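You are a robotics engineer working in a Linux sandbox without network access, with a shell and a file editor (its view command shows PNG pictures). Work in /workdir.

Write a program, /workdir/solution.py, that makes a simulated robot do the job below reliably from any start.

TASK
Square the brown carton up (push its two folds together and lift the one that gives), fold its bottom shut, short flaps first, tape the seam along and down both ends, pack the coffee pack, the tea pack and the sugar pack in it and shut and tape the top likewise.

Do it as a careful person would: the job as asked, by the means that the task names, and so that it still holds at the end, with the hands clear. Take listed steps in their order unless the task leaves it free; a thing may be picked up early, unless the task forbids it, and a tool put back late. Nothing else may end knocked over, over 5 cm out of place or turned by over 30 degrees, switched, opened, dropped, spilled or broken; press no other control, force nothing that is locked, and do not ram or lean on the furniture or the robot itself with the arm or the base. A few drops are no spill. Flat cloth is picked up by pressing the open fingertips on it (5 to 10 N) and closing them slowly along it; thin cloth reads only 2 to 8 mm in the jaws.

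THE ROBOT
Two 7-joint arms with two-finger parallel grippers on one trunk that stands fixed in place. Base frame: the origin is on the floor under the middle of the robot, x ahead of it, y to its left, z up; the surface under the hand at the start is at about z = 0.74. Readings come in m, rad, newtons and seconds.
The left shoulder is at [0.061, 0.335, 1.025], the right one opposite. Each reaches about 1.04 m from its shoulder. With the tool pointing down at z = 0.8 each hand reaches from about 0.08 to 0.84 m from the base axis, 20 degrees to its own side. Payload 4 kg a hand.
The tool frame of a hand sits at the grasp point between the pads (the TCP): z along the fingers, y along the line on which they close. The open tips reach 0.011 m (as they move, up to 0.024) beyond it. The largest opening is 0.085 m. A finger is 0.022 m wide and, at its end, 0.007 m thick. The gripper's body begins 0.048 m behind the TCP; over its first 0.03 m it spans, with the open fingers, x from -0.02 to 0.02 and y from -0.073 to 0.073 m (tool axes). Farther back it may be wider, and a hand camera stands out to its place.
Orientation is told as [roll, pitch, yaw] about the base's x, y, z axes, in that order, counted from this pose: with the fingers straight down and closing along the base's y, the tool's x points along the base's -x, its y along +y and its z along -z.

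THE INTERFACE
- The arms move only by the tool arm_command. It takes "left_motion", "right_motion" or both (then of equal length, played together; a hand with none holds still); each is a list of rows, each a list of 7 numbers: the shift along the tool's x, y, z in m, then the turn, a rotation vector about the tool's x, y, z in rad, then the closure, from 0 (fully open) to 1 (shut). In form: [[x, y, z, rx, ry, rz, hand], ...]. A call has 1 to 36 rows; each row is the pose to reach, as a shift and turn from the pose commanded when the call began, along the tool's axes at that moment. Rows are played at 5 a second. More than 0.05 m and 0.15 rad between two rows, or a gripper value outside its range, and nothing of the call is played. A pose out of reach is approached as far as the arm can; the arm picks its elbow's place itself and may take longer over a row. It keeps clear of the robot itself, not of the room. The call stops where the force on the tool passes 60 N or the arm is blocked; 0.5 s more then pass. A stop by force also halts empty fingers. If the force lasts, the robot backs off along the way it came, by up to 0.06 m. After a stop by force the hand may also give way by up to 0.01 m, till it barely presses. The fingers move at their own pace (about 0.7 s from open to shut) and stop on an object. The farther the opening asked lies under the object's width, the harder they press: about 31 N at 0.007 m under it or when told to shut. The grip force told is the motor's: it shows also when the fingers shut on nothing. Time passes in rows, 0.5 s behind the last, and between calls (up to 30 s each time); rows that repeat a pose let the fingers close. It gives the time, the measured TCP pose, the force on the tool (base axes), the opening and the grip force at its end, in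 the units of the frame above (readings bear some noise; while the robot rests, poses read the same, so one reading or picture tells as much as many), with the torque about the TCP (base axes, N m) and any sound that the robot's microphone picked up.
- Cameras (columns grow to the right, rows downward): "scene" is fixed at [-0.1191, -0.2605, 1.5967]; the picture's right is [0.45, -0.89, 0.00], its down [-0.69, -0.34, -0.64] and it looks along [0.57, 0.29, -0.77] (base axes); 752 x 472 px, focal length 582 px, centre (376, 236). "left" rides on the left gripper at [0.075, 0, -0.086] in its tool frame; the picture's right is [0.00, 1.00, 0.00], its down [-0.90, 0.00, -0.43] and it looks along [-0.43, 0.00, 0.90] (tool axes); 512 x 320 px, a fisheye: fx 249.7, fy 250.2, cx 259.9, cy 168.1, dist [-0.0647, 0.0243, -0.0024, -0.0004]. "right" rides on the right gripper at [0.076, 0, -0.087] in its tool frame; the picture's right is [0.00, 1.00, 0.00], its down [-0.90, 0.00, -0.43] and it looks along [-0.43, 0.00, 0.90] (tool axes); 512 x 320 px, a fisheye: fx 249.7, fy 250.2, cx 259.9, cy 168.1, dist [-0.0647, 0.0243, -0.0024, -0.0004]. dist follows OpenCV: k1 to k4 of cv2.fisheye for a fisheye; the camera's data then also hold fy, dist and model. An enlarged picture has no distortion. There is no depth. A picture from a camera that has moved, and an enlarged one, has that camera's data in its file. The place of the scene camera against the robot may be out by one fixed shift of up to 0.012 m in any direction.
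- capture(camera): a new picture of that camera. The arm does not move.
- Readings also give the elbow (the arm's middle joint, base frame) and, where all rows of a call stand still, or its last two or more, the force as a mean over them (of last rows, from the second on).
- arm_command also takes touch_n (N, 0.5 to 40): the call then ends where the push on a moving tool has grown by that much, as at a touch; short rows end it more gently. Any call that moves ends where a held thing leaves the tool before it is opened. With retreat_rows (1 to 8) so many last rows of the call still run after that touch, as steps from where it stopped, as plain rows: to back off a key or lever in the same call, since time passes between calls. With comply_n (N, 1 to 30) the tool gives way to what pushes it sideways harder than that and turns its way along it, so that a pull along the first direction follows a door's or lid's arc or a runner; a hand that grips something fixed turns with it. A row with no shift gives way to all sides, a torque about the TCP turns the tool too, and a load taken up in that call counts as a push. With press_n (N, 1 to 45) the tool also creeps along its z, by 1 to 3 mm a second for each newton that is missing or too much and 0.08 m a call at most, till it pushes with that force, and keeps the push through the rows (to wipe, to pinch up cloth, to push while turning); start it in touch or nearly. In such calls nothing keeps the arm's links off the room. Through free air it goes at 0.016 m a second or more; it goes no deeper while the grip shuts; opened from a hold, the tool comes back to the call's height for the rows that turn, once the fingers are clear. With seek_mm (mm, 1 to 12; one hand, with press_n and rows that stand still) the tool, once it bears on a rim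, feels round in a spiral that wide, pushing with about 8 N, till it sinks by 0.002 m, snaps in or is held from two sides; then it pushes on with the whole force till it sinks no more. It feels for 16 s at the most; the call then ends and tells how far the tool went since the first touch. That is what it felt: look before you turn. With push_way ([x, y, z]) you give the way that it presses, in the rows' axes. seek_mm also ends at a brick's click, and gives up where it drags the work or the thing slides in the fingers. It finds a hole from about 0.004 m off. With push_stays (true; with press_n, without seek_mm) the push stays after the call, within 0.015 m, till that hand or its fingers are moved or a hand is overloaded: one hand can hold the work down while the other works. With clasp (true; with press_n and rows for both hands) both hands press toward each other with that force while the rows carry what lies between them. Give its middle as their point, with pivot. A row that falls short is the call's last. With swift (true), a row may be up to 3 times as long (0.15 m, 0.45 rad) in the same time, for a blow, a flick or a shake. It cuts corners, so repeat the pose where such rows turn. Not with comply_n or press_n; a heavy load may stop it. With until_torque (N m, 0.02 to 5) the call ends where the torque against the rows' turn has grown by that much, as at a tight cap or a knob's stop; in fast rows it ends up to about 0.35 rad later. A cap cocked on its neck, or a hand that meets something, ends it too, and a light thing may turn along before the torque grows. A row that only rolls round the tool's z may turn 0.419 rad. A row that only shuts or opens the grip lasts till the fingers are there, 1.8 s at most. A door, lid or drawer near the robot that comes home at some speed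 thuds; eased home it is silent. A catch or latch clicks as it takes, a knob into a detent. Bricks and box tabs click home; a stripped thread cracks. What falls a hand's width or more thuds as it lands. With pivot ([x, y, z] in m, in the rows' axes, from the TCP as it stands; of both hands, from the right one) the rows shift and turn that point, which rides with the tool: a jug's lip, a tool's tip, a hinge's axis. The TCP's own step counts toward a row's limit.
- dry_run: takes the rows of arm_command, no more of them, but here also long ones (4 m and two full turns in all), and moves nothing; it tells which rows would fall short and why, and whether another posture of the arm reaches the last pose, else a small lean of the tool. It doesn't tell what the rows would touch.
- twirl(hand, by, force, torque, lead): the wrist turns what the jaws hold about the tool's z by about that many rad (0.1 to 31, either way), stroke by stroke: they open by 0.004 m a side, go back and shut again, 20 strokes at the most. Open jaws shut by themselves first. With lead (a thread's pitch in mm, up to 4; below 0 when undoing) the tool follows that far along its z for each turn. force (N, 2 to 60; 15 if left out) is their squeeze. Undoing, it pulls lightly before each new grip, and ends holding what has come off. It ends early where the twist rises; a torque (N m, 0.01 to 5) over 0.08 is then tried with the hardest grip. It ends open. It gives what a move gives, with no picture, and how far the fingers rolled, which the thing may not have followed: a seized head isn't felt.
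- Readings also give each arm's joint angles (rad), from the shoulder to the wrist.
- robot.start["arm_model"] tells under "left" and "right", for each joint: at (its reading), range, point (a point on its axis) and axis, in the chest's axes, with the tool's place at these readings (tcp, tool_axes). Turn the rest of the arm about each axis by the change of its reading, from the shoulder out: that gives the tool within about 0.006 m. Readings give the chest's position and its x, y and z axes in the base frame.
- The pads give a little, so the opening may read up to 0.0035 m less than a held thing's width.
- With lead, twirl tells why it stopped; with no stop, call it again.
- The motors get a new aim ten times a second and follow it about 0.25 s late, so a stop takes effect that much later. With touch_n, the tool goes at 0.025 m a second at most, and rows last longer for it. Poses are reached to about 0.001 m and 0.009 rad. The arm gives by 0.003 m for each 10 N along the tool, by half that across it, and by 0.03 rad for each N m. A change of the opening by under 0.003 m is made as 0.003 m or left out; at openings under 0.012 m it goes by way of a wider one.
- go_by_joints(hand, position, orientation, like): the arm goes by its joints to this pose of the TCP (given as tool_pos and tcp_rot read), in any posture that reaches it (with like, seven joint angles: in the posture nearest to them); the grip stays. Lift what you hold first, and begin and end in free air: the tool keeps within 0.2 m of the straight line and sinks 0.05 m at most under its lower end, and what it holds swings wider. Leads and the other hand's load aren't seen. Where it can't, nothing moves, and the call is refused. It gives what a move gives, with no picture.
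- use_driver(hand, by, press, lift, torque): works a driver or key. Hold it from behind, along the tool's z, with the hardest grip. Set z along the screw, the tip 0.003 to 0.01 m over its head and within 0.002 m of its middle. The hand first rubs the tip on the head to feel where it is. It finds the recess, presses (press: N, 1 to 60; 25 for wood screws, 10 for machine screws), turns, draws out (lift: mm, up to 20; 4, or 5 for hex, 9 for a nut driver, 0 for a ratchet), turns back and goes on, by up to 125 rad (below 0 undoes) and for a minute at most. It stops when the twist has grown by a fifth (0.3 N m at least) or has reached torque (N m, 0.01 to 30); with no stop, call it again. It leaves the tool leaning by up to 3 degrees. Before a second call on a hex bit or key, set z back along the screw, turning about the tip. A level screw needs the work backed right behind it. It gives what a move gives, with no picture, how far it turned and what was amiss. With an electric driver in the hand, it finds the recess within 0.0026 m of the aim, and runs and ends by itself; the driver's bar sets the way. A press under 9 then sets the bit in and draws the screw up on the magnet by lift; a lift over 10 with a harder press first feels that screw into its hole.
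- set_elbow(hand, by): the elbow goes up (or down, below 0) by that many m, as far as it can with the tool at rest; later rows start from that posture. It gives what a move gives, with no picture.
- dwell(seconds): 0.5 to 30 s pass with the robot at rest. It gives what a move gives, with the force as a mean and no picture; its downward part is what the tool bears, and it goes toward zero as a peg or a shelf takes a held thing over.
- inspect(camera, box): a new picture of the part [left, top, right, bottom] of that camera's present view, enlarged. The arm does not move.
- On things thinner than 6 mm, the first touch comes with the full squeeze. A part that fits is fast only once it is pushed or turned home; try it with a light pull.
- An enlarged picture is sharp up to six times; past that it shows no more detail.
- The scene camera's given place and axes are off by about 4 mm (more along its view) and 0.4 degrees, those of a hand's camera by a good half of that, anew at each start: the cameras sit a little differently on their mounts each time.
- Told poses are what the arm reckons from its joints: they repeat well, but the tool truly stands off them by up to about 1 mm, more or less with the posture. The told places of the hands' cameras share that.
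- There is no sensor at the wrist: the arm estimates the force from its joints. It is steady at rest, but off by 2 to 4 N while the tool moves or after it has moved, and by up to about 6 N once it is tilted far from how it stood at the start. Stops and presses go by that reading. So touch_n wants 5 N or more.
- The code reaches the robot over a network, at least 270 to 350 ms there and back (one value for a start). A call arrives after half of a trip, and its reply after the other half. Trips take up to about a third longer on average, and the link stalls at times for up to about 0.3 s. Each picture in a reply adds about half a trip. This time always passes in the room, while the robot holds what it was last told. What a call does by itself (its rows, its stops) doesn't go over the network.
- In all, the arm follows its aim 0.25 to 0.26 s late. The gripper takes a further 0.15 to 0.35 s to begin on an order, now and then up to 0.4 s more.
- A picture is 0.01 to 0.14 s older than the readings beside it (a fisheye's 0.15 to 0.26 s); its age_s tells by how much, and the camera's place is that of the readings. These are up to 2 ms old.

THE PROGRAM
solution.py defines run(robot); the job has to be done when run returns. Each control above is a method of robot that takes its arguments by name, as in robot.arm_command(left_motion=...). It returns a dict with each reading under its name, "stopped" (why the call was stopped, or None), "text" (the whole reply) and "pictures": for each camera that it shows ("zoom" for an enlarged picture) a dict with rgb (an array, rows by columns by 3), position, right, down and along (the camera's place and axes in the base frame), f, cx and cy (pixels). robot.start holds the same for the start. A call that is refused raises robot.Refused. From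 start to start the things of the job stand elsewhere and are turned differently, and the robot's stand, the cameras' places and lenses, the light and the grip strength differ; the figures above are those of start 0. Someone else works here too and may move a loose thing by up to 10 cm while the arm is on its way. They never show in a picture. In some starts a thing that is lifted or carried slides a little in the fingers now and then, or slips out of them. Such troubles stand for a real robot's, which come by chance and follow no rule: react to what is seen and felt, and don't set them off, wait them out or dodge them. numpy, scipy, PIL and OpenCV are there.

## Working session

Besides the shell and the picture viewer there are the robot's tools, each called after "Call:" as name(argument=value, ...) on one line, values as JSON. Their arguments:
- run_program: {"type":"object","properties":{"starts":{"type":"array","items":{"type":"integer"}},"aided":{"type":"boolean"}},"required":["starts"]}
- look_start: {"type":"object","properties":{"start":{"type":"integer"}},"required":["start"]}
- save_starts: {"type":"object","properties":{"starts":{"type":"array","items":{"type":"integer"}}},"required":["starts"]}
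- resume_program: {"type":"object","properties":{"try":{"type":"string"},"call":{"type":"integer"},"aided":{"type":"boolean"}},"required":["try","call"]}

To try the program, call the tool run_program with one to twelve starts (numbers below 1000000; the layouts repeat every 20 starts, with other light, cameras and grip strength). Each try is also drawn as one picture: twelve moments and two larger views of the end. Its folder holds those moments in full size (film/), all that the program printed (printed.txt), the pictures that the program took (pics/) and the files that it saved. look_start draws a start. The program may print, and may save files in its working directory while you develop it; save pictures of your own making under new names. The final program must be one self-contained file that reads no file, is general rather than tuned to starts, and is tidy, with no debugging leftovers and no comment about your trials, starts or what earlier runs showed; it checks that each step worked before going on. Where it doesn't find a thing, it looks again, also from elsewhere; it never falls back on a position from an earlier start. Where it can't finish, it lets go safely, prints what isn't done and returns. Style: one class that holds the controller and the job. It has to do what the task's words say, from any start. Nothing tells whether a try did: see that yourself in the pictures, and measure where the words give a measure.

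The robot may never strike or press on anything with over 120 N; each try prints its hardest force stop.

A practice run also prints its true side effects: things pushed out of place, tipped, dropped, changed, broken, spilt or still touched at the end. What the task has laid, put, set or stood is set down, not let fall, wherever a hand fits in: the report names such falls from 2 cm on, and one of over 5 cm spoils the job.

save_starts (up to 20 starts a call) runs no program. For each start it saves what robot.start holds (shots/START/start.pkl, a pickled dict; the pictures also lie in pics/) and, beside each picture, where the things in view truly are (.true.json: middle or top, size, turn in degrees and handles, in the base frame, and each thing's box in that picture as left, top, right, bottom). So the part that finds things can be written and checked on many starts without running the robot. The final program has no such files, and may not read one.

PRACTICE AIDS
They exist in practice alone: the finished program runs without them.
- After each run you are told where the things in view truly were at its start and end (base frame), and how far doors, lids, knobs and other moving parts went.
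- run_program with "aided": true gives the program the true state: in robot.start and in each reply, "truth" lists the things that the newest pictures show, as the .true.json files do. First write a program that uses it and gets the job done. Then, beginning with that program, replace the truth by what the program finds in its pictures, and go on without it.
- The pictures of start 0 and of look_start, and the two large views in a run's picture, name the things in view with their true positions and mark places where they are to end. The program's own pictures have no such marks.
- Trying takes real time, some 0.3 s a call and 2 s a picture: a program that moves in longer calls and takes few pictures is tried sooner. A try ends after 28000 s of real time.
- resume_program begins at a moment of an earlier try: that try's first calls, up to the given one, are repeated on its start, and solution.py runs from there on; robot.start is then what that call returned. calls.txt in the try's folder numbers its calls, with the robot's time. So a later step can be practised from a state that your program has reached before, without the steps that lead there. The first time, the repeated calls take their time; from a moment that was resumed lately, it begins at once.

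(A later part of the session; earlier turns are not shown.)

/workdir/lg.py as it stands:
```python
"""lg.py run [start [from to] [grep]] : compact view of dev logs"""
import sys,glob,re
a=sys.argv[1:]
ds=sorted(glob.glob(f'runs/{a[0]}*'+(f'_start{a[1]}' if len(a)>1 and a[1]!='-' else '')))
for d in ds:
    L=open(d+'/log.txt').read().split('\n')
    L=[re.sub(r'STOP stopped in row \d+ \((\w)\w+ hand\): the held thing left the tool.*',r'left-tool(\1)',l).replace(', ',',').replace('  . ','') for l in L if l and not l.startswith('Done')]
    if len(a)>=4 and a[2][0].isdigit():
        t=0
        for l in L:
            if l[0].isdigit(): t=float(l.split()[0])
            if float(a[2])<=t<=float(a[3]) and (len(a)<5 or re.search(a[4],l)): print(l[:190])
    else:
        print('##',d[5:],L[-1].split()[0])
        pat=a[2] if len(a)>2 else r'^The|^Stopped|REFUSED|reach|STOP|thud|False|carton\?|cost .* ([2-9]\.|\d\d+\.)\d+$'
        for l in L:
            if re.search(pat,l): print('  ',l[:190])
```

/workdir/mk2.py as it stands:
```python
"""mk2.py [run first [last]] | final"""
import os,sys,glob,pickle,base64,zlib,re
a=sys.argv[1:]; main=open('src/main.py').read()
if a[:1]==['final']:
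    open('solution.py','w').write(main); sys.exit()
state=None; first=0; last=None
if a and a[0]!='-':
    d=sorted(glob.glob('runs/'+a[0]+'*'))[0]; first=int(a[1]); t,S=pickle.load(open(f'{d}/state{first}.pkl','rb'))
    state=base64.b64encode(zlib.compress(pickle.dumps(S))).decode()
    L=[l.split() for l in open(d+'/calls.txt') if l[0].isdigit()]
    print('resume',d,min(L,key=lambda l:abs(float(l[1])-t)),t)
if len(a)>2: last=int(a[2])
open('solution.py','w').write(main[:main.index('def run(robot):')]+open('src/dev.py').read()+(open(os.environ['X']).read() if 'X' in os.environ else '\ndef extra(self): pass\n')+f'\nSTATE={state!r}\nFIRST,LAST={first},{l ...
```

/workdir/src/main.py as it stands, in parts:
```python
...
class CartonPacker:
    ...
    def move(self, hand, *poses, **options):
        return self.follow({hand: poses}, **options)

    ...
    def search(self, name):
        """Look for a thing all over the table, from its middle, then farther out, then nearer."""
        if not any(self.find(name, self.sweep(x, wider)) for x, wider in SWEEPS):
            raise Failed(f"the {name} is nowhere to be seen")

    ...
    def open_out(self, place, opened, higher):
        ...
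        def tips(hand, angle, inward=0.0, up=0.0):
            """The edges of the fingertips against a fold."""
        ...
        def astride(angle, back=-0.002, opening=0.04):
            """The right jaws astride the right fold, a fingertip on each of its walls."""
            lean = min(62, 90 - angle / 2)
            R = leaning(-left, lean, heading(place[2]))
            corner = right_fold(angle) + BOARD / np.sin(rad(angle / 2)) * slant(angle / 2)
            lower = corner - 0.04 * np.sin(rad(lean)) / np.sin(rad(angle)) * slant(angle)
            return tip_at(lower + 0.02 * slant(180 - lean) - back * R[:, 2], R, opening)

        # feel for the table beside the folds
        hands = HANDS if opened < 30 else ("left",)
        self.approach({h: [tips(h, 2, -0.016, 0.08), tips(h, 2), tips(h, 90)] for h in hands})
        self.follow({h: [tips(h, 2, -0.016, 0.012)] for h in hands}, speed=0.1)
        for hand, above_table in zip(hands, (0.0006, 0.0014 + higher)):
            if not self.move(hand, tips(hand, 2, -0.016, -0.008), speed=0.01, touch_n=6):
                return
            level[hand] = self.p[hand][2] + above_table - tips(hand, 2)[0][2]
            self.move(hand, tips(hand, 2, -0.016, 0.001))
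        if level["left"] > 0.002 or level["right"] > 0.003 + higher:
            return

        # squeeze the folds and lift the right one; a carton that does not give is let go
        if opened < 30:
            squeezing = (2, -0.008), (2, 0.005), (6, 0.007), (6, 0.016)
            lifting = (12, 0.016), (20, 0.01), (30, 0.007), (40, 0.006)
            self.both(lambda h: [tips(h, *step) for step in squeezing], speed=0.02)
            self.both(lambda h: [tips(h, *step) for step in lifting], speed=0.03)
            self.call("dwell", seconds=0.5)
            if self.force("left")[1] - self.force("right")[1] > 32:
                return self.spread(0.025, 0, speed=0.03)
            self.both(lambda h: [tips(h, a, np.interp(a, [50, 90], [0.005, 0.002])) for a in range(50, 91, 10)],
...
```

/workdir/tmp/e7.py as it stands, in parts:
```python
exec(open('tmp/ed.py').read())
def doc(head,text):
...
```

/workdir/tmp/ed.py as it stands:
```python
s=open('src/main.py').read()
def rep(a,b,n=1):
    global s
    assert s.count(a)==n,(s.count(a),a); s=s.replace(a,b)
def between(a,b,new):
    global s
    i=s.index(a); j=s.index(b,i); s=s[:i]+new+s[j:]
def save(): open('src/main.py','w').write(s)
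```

Call:
run_program(starts=[305,310,318], aided=true)

```text
start 305: the program ran to its end; ended at 645 s after 237 calls; force stops 0; side effects: none; picture: runs/068_start305/film.png
truly, at the start (base frame, m): brown carton middle [0.446, -0.055, 0.742], turned -76.0 degrees; coffee pack middle [0.324, 0.219, 0.76], turned 125.0 degrees; brown carton inside top [0.403, -0.066, 0.813], turned -76.0 degrees; tea pack middle [0.453, 0.132, 0.759], turned -40.0 degrees; sugar pack middle [0.668, 0.156, 0.756], turned 117.0 degrees; brown carton back wall middle [0.48, -0.191, 0.751], turned to 178.0 degrees (shut 90.0, open 0.0); brown carton back bottom flap middle [0.396, -0.212, 0.751], turned to 0.0 degrees (shut 90.0, open 0.0); brown carton left wall middle [0.438, -0.026, 0.748], turned to 2.0 degrees (shut 90.0, open 0.0); brown carton front bottom flap middle [0.362, -0.077, 0.742], turned to 0.0 degrees (shut 90.0, open 0.0); brown carton left bottom flap middle [0.359, -0.046, 0.748], turned to 0.0 degrees (shut 90.0, open 0.0); serving board middle [0.48, 0.465, 0.748], turned -90.0 degrees; brown carton back top flap middle [0.564, -0.17, 0.751], turned to 0.0 degrees (shut 90.0, open 0.0); brown carton front top flap middle [0.53, -0.034, 0.742], turned to 0.0 degrees (shut 90.0, open 0.0); brown carton left top flap middle [0.518, -0.006, 0.748], turned to 0.0 degrees (shut 90.0, open 0.0); carton leaflet middle [0.766, -0.149, 0.873], turned -92.0 degrees; red tape gun middle [0.457, -0.407, 0.769], turned 0.0 degrees
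truly, at the end (base frame, m): brown carton middle [0.451, -0.123, 0.861], turned 1.0 degrees; coffee pack middle [0.324, 0.219, 0.76], turned 125.0 degrees; brown carton inside top [0.451, -0.051, 0.906], turned 1.0 degrees; tea pack middle [0.432, 0.171, 0.759], turned -1.0 degrees; sugar pack middle [0.668, 0.156, 0.756], turned 117.0 degrees; brown carton front bottom flap middle [0.451, -0.095, 0.934], turned to 51.6 degrees (shut 90.0, open 0.0); brown carton back bottom flap middle [0.452, -0.007, 0.934], turned to 51.6 degrees (shut 90.0, open 0.0); brown carton left bottom flap middle [0.385, -0.052, 0.909], turned to 89.2 degrees (shut 90.0, open 0.0); brown carton right bottom flap middle [0.518, -0.05, 0.909], turned to 89.1 degrees (shut 90.0, open 0.0); brown carton back wall middle [0.451, 0.021, 0.861], turned to 90.7 degrees (shut 90.0, open 0.0); brown carton left wall middle [0.35, -0.052, 0.861], turned to 89.3 degrees (shut 90.0, open 0.0); brown carton front top flap middle [0.451, -0.122, 0.775], turned to 0.6 degrees (shut 90.0, open 0.0); brown carton back top flap middle [0.451, 0.021, 0.775], turned to 0.4 degrees (shut 90.0, open 0.0); brown carton left top flap middle [0.35, -0.052, 0.779], turned to 0.0 degrees (shut 90.0, open 0.0); carton leaflet middle [0.766, -0.149, 0.873], turned -92.0 degrees; red tape gun middle [0.457, -0.412, 0.769], turned 0.0 degrees
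truly, parts that move: brown carton back wall turns from 90 (shut) to 0 (open) degrees: 178 at the start, 45 to 178 on the way, 90.7 at the end; brown carton back bottom flap turns from 90 (shut) to 0 (open) degrees: 0 at the start, 0 to 90.3 on the way, 51.6 at the end; brown carton left wall turns from 90 (shut) to 0 (open) degrees: 2 at the start, 2 to 135 on the way, 89.3 at the end; brown carton front bottom flap turns from 90 (shut) to 0 (open) degrees: 0 at the start, 0 to 90.3 on the way, 51.6 at the end; brown carton left bottom flap turns from 90 (shut) to 0 (open) degrees: 0 at the start, 0 to 149.2 on the way, 89.2 at the end; brown carton back top flap turns from 90 (shut) to 0 (open) degrees: 0 at the start, 0 to 0.8 on the way, 0.4 at the end; brown carton front top flap turns from 90 (shut) to 0 (open) degrees: 0 at the start, 0 to 1.3 on the way, 0.6 at the end; brown carton left top flap turns from 90 (shut) to 0 (open) degrees: 0 at the start, 0 to 0 on the way, 0 at the end
The test lets go at 5 of 12

start 310: the program ran to its end; ended at 582 s after 194 calls; force stops 0; side effects: none; picture: runs/068_start310/film.png
truly, at the start (base frame, m): brown carton middle [0.411, -0.113, 0.742], turned -87.0 degrees; coffee pack middle [0.395, 0.167, 0.76], turned 95.0 degrees; brown carton inside top [0.366, -0.115, 0.813], turned -87.0 degrees; tea pack middle [0.556, 0.083, 0.759], turned 105.0 degrees; sugar pack middle [0.683, 0.17, 0.756], turned 131.0 degrees; brown carton back top flap middle [0.504, -0.248, 0.751], turned to 0.0 degrees (shut 90.0, open 0.0); brown carton right top flap middle [0.502, -0.278, 0.744], turned to -0.0 degrees (shut 90.0, open 0.0); brown carton back wall middle [0.418, -0.252, 0.751],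 turned to 178.0 degrees (shut 90.0, open 0.0); brown carton right wall middle [0.42, -0.283, 0.744], turned to 2.0 degrees (shut 90.0, open 0.0); brown carton front top flap middle [0.497, -0.108, 0.742], turned to 0.0 degrees (shut 90.0, open 0.0); brown carton left top flap middle [0.491, -0.078, 0.748], turned to 0.0 degrees (shut 90.0, open 0.0); brown carton left wall middle [0.409, -0.083, 0.748], turned to 2.0 degrees (shut 90.0, open 0.0); brown carton back bottom flap middle [0.332, -0.257, 0.751], turned to 0.0 degrees (shut 90.0, open 0.0); brown carton right bottom flap middle [0.337, -0.287, 0.744], turned to -0.0 degrees (shut 90.0, open 0.0); brown carton front bottom flap middle [0.324, -0.117, 0.742], turned to 0.0 degrees (shut 90.0, open 0.0); brown carton left bottom flap middle [0.327, -0.087, 0.748], turned to 0.0 degrees (shut 90.0, open 0.0)
truly, at the end (base frame, m): brown carton middle [0.45, -0.212, 0.861], turned 1.0 degrees; coffee pack middle [0.395, 0.167, 0.76], turned 95.0 degrees; brown carton inside top [0.448, -0.14, 0.906], turned 1.0 degrees; tea pack middle [0.556, 0.084, 0.759], turned 105.0 degrees; sugar pack middle [0.683, 0.17, 0.756], turned 131.0 degrees; brown carton front bottom flap middle [0.449, -0.184, 0.934], turned to 51.6 degrees (shut 90.0, open 0.0); brown carton back bottom flap middle [0.452, -0.096, 0.934], turned to 51.6 degrees (shut 90.0, open 0.0); brown carton left bottom flap middle [0.384, -0.142, 0.909], turned to 88.5 degrees (shut 90.0, open 0.0); brown carton right bottom flap middle [0.516, -0.137, 0.909], turned to 88.7 degrees (shut 90.0, open 0.0); brown carton back wall middle [0.451, -0.068, 0.861], turned to 91.9 degrees (shut 90.0, open 0.0); brown carton left wall middle [0.348, -0.142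, 0.861], turned to 88.1 degrees (shut 90.0, open 0.0); brown carton front top flap middle [0.45, -0.211, 0.775], turned to 1.3 degrees (shut 90.0, open 0.0); brown carton back top flap middle [0.451, -0.068, 0.775], turned to 0.0 degrees (shut 90.0, open 0.0); brown carton left top flap middle [0.349, -0.142, 0.779], turned to 0.9 degrees (shut 90.0, open 0.0); carton leaflet middle [0.783, -0.196, 0.873], turned -81.0 degrees
truly, parts that move: brown carton back top flap turns from 90 (shut) to 0 (open) degrees: 0 at the start, -1.7 to 2 on the way, 0 at the end; brown carton right top flap turns from 90 (shut) to 0 (open) degrees: -0 at the start, -0 to 8.5 on the way, 1.1 at the end; brown carton back wall turns from 90 (shut) to 0 (open) degrees: 178 at the start, 45 to 178 on the way, 91.9 at the end; brown carton right wall turns from 90 (shut) to 0 (open) degrees: 2 at the start, 2 to 135 on the way, 88.1 at the end; brown carton front top flap turns from 90 (shut) to 0 (open) degrees: 0 at the start, 0 to 3.7 on the way, 1.3 at the end; brown carton left top flap turns from 90 (shut) to 0 (open) degrees: 0 at the start, 0 to 12.4 on the way, 0.9 at the end; brown carton left wall turns from 90 (shut) to 0 (open) degrees: 2 at the start, 2 to 135 on the way, 88.1 at the end; brown carton back bottom flap turns from 90 (shut) to 0 (open) degrees: 0 at the start, 0 to 90.3 on the way, 51.6 at the end
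The test lets go at 5 of 12

start 318: the program ran to its end; ended at 501 s after 167 calls; force stops 0; side effects: none; picture: runs/068_start318/film.png
truly, at the start (base frame, m): brown carton middle [0.442, -0.145, 0.742], turned -87.0 degrees; coffee pack middle [0.277, 0.098, 0.76], turned 50.0 degrees; brown carton inside top [0.398, -0.147, 0.813], turned -87.0 degrees; tea pack middle [0.392, 0.074, 0.759], turned 136.0 degrees; sugar pack middle [0.576, 0.069, 0.756], turned 178.0 degrees; brown carton back wall middle [0.449, -0.284, 0.751], turned to 178.0 degrees (shut 90.0, open 0.0); brown carton back top flap middle [0.535, -0.28, 0.751], turned to 0.0 degrees (shut 90.0, open 0.0); carton leaflet middle [0.701, -0.279, 0.873], turned -91.0 degrees; brown carton right wall middle [0.45, -0.315, 0.744], turned to 2.0 degrees (shut 90.0, open 0.0); brown carton right top flap middle [0.533, -0.31, 0.744], turned to -0.0 degrees (shut 90.0, open 0.0); brown carton back bottom flap middle [0.363, -0.289, 0.751], turned to 0.0 degrees (shut 90.0, open 0.0); brown carton front top flap middle [0.529, -0.14, 0.742], turned to 0.0 degrees (shut 90.0, open 0.0); brown carton right bottom flap middle [0.368, -0.318, 0.744], turned to -0.0 degrees (shut 90.0, open 0.0); brown carton left wall middle [0.441, -0.115, 0.748], turned to 2.0 degrees (shut 90.0, open 0.0); brown carton left top flap middle [0.523, -0.111, 0.748], turned to 0.0 degrees (shut 90.0, open 0.0); brown carton front bottom flap middle [0.356, -0.149, 0.742], turned to 0.0 degrees (shut 90.0, open 0.0)
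truly, at the end (base frame, m): brown carton middle [0.395, -0.23, 0.861], turned 0.0 degrees; coffee pack middle [0.277, 0.098, 0.76], turned 50.0 degrees; brown carton inside top [0.396, -0.158, 0.906], turned 0.0 degrees; tea pack middle [0.391, 0.078, 0.759], turned 137.0 degrees; sugar pack middle [0.576, 0.069, 0.756], turned 178.0 degrees; brown carton back bottom flap middle [0.395, -0.114, 0.934], turned to 51.6 degrees (shut 90.0, open 0.0); brown carton front bottom flap middle [0.396, -0.202, 0.934], turned to 51.6 degrees (shut 90.0, open 0.0); brown carton left bottom flap middle [0.329, -0.157, 0.909], turned to 89.0 degrees (shut 90.0, open 0.0); brown carton right bottom flap middle [0.462, -0.159, 0.908], turned to 89.6 degrees (shut 90.0, open 0.0); brown carton back wall middle [0.395, -0.086, 0.861], turned to 89.6 degrees (shut 90.0, open 0.0); brown carton left wall middle [0.294, -0.157, 0.861], turned to 90.4 degrees (shut 90.0, open 0.0); brown carton back top flap middle [0.395, -0.086, 0.775], turned to 0.3 degrees (shut 90.0, open 0.0); brown carton front top flap middle [0.395, -0.229, 0.775], turned to 1.1 degrees (shut 90.0, open 0.0); brown carton left top flap middle [0.294, -0.157, 0.779], turned to 0.0 degrees (shut 90.0, open 0.0); brown carton right top flap middle [0.497, -0.159, 0.779], turned to 0.0 degrees (shut 90.0, open 0.0); carton leaflet middle [0.701, -0.279, 0.873], turned -91.0 degrees
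truly, parts that move: brown carton back wall turns from 90 (shut) to 0 (open) degrees: 178 at the start, 45 to 178 on the way, 89.6 at the end; brown carton back top flap turns from 90 (shut) to 0 (open) degrees: 0 at the start, -0.4 to 0.3 on the way, 0.3 at the end; brown carton right wall turns from 90 (shut) to 0 (open) degrees: 2 at the start, 2 to 135 on the way, 90.4 at the end; brown carton right top flap turns from 90 (shut) to 0 (open) degrees: -0 at the start, -0 to -0 on the way, 0 at the end; brown carton back bottom flap turns from 90 (shut) to 0 (open) degrees: 0 at the start, 0 to 90.3 on the way, 51.6 at the end; brown carton front top flap turns from 90 (shut) to 0 (open) degrees: 0 at the start, 0 to 1.5 on the way, 1.1 at the end; brown carton right bottom flap turns from 90 (shut) to 0 (open) degrees: -0 at the start, -0 to 150.1 on the way, 89.6 at the end; brown carton left wall turns from 90 (shut) to 0 (open) degrees: 2 at the start, 2 to 135 on the way, 90.4 at the end
The test lets go at 5 of 12
```

```bash
cd /workdir; python3 lg.py 068 - 'shape|^The|^Stopped|thud|STOP| open \[| roll \[' | cut -c1-150
```

```text
## 068_start305 641
   114 open [0.4553,-0.0518,-0.0084] (0,0) [0.81,0.15] true [0.45,-0.05,0.742] -90 bw=178 lw=2
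   157 shape 0 [0.455,-0.052,-0.008] 0.58 true [0.45,-0.05,0.742] -90 bw=178 lw=2 rw=2
   164 open [0.4549,-0.0521,-0.0072] (0,0.001) [0.79,0.15] true [0.45,-0.05,0.742] -90 bw=178 lw=2 rw=2
   205 shape 0 [0.455,-0.052,-0.007] 0.6 true [0.45,-0.05,0.742] -90 bw=178 lw=2 rw=2
   212 open [0.455,-0.0516,-0.0072] (0,-0.0007) [0.79,0.13] true [0.45,-0.05,0.742] -90 bw=178 lw=2
   297 shape 60 [0.455,-0.03,-0.007] 0.8 true [0.452,-0.026,0.742] -90 bw=120 lw=60 rw=60
   297 open [0.4554,-0.0299,-0.0075] (60,0.002) [0.39,0.31,0.32,0.36,0.35,0.34,0.13] true [0.452,-0.026,0.742] -90 bw=120 lw=60 rw=60
   357 shape 90 [0.448,-0.032,0.005] 0.81 true [0.451,-0.03,0.742] -90 bw=90 lw=90 rw=90
   357 roll [0.4484,-0.0321,0.0049] [0.48,0.59,0.75,0.81,0.54,0.46,0.24] true [0.451,-0.03,0.742] -90 bw=90 lw=90 rw=90
   The test lets go at 5 of 12
   424 shape 90 [0.36,-0.044,-0.08] 0.75 true [0.361,-0.041,0.742] -96 bw=94 lw=86 rw=86
   424 roll [0.3598,-0.0445,-0.0804] [0.47,0.54,0.75,0.57,0.54,0.41,0.39] true [0.361,-0.041,0.742] -96 bw=94 lw=86 rw=86
   490 shape standing [0.45,-0.05,0.05] 0.76 true [0.378,-0.047,0.861] -90 bw=92 lw=88 rw=88
## 068_start310 578
   81 open [0.4486,-0.1405,-0.0024] (0,0) [0.88,0.19,0.07,0.17] true [0.448,-0.141,0.742] -90 bw=178 lw=2 rw=2
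   167 shape 60 [0.447,-0.104,0.011] 0.69 
   167 open [0.4471,-0.104,0.0111] (60,0.001) [0.4,0.34,0.37,0.36,0.33,0.39,0.17] 
   230 shape 90 [0.448,-0.105,0.005] 0.65 
   230 roll [0.4482,-0.1052,0.0049] [0.43,0.49,0.65,0.64,0.61,0.44,0.23] 
   The test lets go at 5 of 12
   302 shape 75 [0.361,-0.119,-0.111] 0.67 
   302 open [0.3612,-0.1187,-0.1115] (75,0.002) [0.66,0.67,0.53,0.49,0.48,0.46,0.29] 
   363 shape 90 [0.362,-0.116,-0.124] 0.68 
   363 roll [0.3624,-0.1155,-0.1241] [0.35,0.48,0.67,0.66,0.68,0.45,0.41] 
   428 shape standing [0.449,-0.137,-0.008] 0.64 true [0.378,-0.145,0.861] -90 bw=89 lw=91 rw=91
## 068_start318 498
   75 open [0.3972,-0.1593,-0.0072] (0,0) [0.82,0.11] true [0.392,-0.157,0.742] -90 bw=178 lw=2 rw=2
   159 shape 60 [0.394,-0.131,0.014] 0.74 
   159 open [0.3937,-0.1314,0.0137] (60,0.001) [0.33,0.34,0.27,0.21,0.31,0.3,0.16] 
   218 shape 90 [0.389,-0.133,0.012] 0.71 
   218 roll [0.3894,-0.1332,0.0119] [0.36,0.49,0.55,0.71,0.57,0.44,0.18] 
   The test lets go at 5 of 12
   286 shape 90 [0.296,-0.173,0.072] 0.64 true [0.296,-0.173,0.742] -85 bw=92 lw=88 rw=88
   286 roll [0.2963,-0.1733,0.0715] [0.43,0.49,0.61,0.64,0.52,0.51,0.33] true [0.296,-0.173,0.742] -85 bw=92 lw=88 rw=88
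   351 shape standing [0.393,-0.159,0.077] 0.62 true [0.323,-0.161,0.861] -90 bw=89 lw=91 rw=91
```

```bash
cd /workdir; python3 lg.py 068 305 114 232 open_out | cut -c1-150; python3 - <<'E'
import glob,re,numpy as np
# every touch stop: who, force change seen at rest
import collections
R=collections.defaultdict(list)
for d in sorted(glob.glob('runs/05[26-8]_*')+glob.glob('runs/06[1278]_*')):
    try: L=open(d+'/log.txt').read().split('\n')
    except: continue
    for i,l in enumerate(L):
        if l.endswith('touch') and '. ' in l:
            who=l.split()[2]; m=re.search(r'([lr])(\[[^\]]*\]) F(\[[^\]]*\])',l)
            R[who,m.group(1)].append((eval(m.group(2))[2],eval(m.group(3))[2],d[5:]))
for k,v in sorted(R.items()):
    z=np.array([x[0] for x in v]); print(k,len(v),np.percentile(z,[0,5,25,50,75,90,95,100]).round(4))
for k in (('open_out','l'),('open_out','r')):
    print(k,[(x[2],x[0]) for x in sorted(R[k])[-8:]])
E
```

```text
124 open_out l[0.4567,0.0776,0.7742] F[1.0,1.8,-0.1] w0.05 r[0.4536,-0.3241,0.7774] F[-0.3,2.8,4.2] w0.0505
126 open_out l[0.4563,0.078,0.762] F[1.0,0.1,1.6] w0.05 ! touch
127 open_out l[0.4566,0.0776,0.7632] F[-0.1,-0.5,-0.9] w0.05
129 open_out r[0.454,-0.3241,0.7689] F[-1.5,1.0,2.2] w0.05 ! touch
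130 open_out r[0.4529,-0.3256,0.7718] F[-0.8,0.3,0.5] w0.05
173 open_out l[0.4556,0.0777,0.7735] F[0.0,0.5,2.0] w0.05 r[0.4533,-0.3255,0.7758] F[-2.3,0.1,0.1] w0.05
176 open_out l[0.4562,0.0775,0.7621] F[0.3,1.6,1.7] w0.05 ! touch
177 open_out l[0.4553,0.0774,0.7635] F[0.0,-1.1,0.7] w0.05
179 open_out r[0.4537,-0.3254,0.7696] F[-1.2,0.3,0.7] w0.05 ! touch
180 open_out r[0.4524,-0.3261,0.773] F[-3.1,1.4,-0.2] w0.05
221 open_out l[0.456,0.0775,0.7743] F[0.7,0.1,0.1] w0.05 r[0.4531,-0.3248,0.7759] F[-2.4,1.7,-0.5] w0.05
224 open_out l[0.456,0.0774,0.762] F[0.5,-0.1,2.6] w0.05 ! touch
225 open_out l[0.4565,0.0784,0.7633] F[1.1,0.7,1.2] w0.05
228 open_out r[0.4535,-0.3246,0.7635] F[-1.4,1.1,2.0] w0.05 ! touch
229 open_out r[0.4526,-0.3253,0.7655] F[-1.3,0.8,1.3] w0.05
232 open_out l[0.4573,0.0612,0.7624] F[-0.3,22.1,5.2] w0.0508 r[0.4546,-0.3067,0.7746] F[-4.0,-22.2,1.0] w0.0505
('fold_long', 'l') 38 [0.8355 0.8366 0.837  0.8372 0.8376 0.8378 0.838  0.8383]
('grip_gun', 'r') 21 [0.8115 0.8128 0.8135 0.8144 0.8147 0.8149 0.8151 0.8151]
('lay_gun_down', 'r') 289 [0.7647 0.7693 0.7699 0.7701 0.7704 0.7708 0.7738 0.7836]
('nudge', 'l') 9 [0.7978 0.7978 0.7978 0.7983 0.8053 0.8074 0.8085 0.8097]
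('open_out', 'l') 80 [0.7617 0.7618 0.762  0.7621 0.7623 0.7624 0.7625 0.7629]
('open_out', 'r') 76 [0.7623 0.7631 0.7633 0.7634 0.7636 0.7639 0.7691 0.7732]
('put', 'l') 281 [0.7706 0.7751 0.7757 0.7826 0.7935 0.8222 0.8225 0.8391]
('slide_flat', 'l') 80 [0.7728 0.7733 0.7736 0.7738 0.7739 0.7742 0.7744 0.7749]
('slide_flat', 'r') 80 [0.7745 0.7748 0.7752 0.7755 0.7756 0.7759 0.7759 0.7763]
('take', 'l') 6 [0.7901 0.7909 0.7931 0.7937 0.8136 0.8506 0.8659 0.8812]
('open_out', 'l') [('068_start318', 0.7624), ('068_start310', 0.7624), ('056_start123', 0.7624), ('061_start168', 0.7625), ('057_start123', 0.7625), ('058_start156', 0.7626), ('052_start134', 0.7626), ('056_start129', 0.7629)]
('open_out', 'r') [('056_start123', 0.7639), ('056_start130', 0.7641), ('061_start165', 0.7656), ('068_start305', 0.7689), ('068_start305', 0.7696), ('057_start145', 0.7712), ('061_start165', 0.7715), ('067_start305', 0.7732)]
```

```bash
cd /workdir; cat > tmp/e.py <<'E'
exec(open('tmp/ed.py').read())
rep('''        # feel for the table beside the folds
''','''        # feel for the table beside the folds; a touch well above it is a false one, or one on the carton
''')
between('''            if not self.move(hand, tips(hand, 2, -0.016, -0.008), speed=0.01''','''
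        # squeeze the folds''','''            table = tips(hand, 2)[0][2]
            if not any(self.move(hand, tips(hand, 2, -0.016, -0.008), speed=0.01, touch_n=6)
                       and self.p[hand][2] < table + 0.0015 for _ in range(4)):
                return
            level[hand] = self.p[hand][2] + above_table - table
            self.move(hand, tips(hand, 2, -0.016, 0.001))
''')
save()
E
python3 tmp/e.py; python3 tmp/lint.py 120 | tail -1; sed -n '/def open_out/,/def swivel/p' src/main.py | sed -n '34,52p'; python3 mk2.py; cp src/main.py tmp/main_069.py
```

```text
long Counter() 1515
        # feel for the table beside the folds; a touch well above it is a false one, or one on the carton
        hands = HANDS if opened < 30 else ("left",)
        self.approach({h: [tips(h, 2, -0.016, 0.08), tips(h, 2), tips(h, 90)] for h in hands})
        self.follow({h: [tips(h, 2, -0.016, 0.012)] for h in hands}, speed=0.1)
        for hand, above_table in zip(hands, (0.0006, 0.0014 + higher)):
            table = tips(hand, 2)[0][2]
            if not any(self.move(hand, tips(hand, 2, -0.016, -0.008), speed=0.01, touch_n=6)
                       and self.p[hand][2] < table + 0.0015 for _ in range(4)):
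                return
            level[hand] = self.p[hand][2] + above_table - table
            self.move(hand, tips(hand, 2, -0.016, 0.001))

        # squeeze the folds and lift the right one; a carton that does not give is let go
        if opened < 30:
            squeezing = (2, -0.008), (2, 0.005), (6, 0.007), (6, 0.016)
            lifting = (12, 0.016), (20, 0.01), (30, 0.007), (40, 0.006)
            self.both(lambda h: [tips(h, *step) for step in squeezing], speed=0.02)
            self.both(lambda h: [tips(h, *step) for step in lifting], speed=0.03)
            self.call("dwell", seconds=0.5)
```

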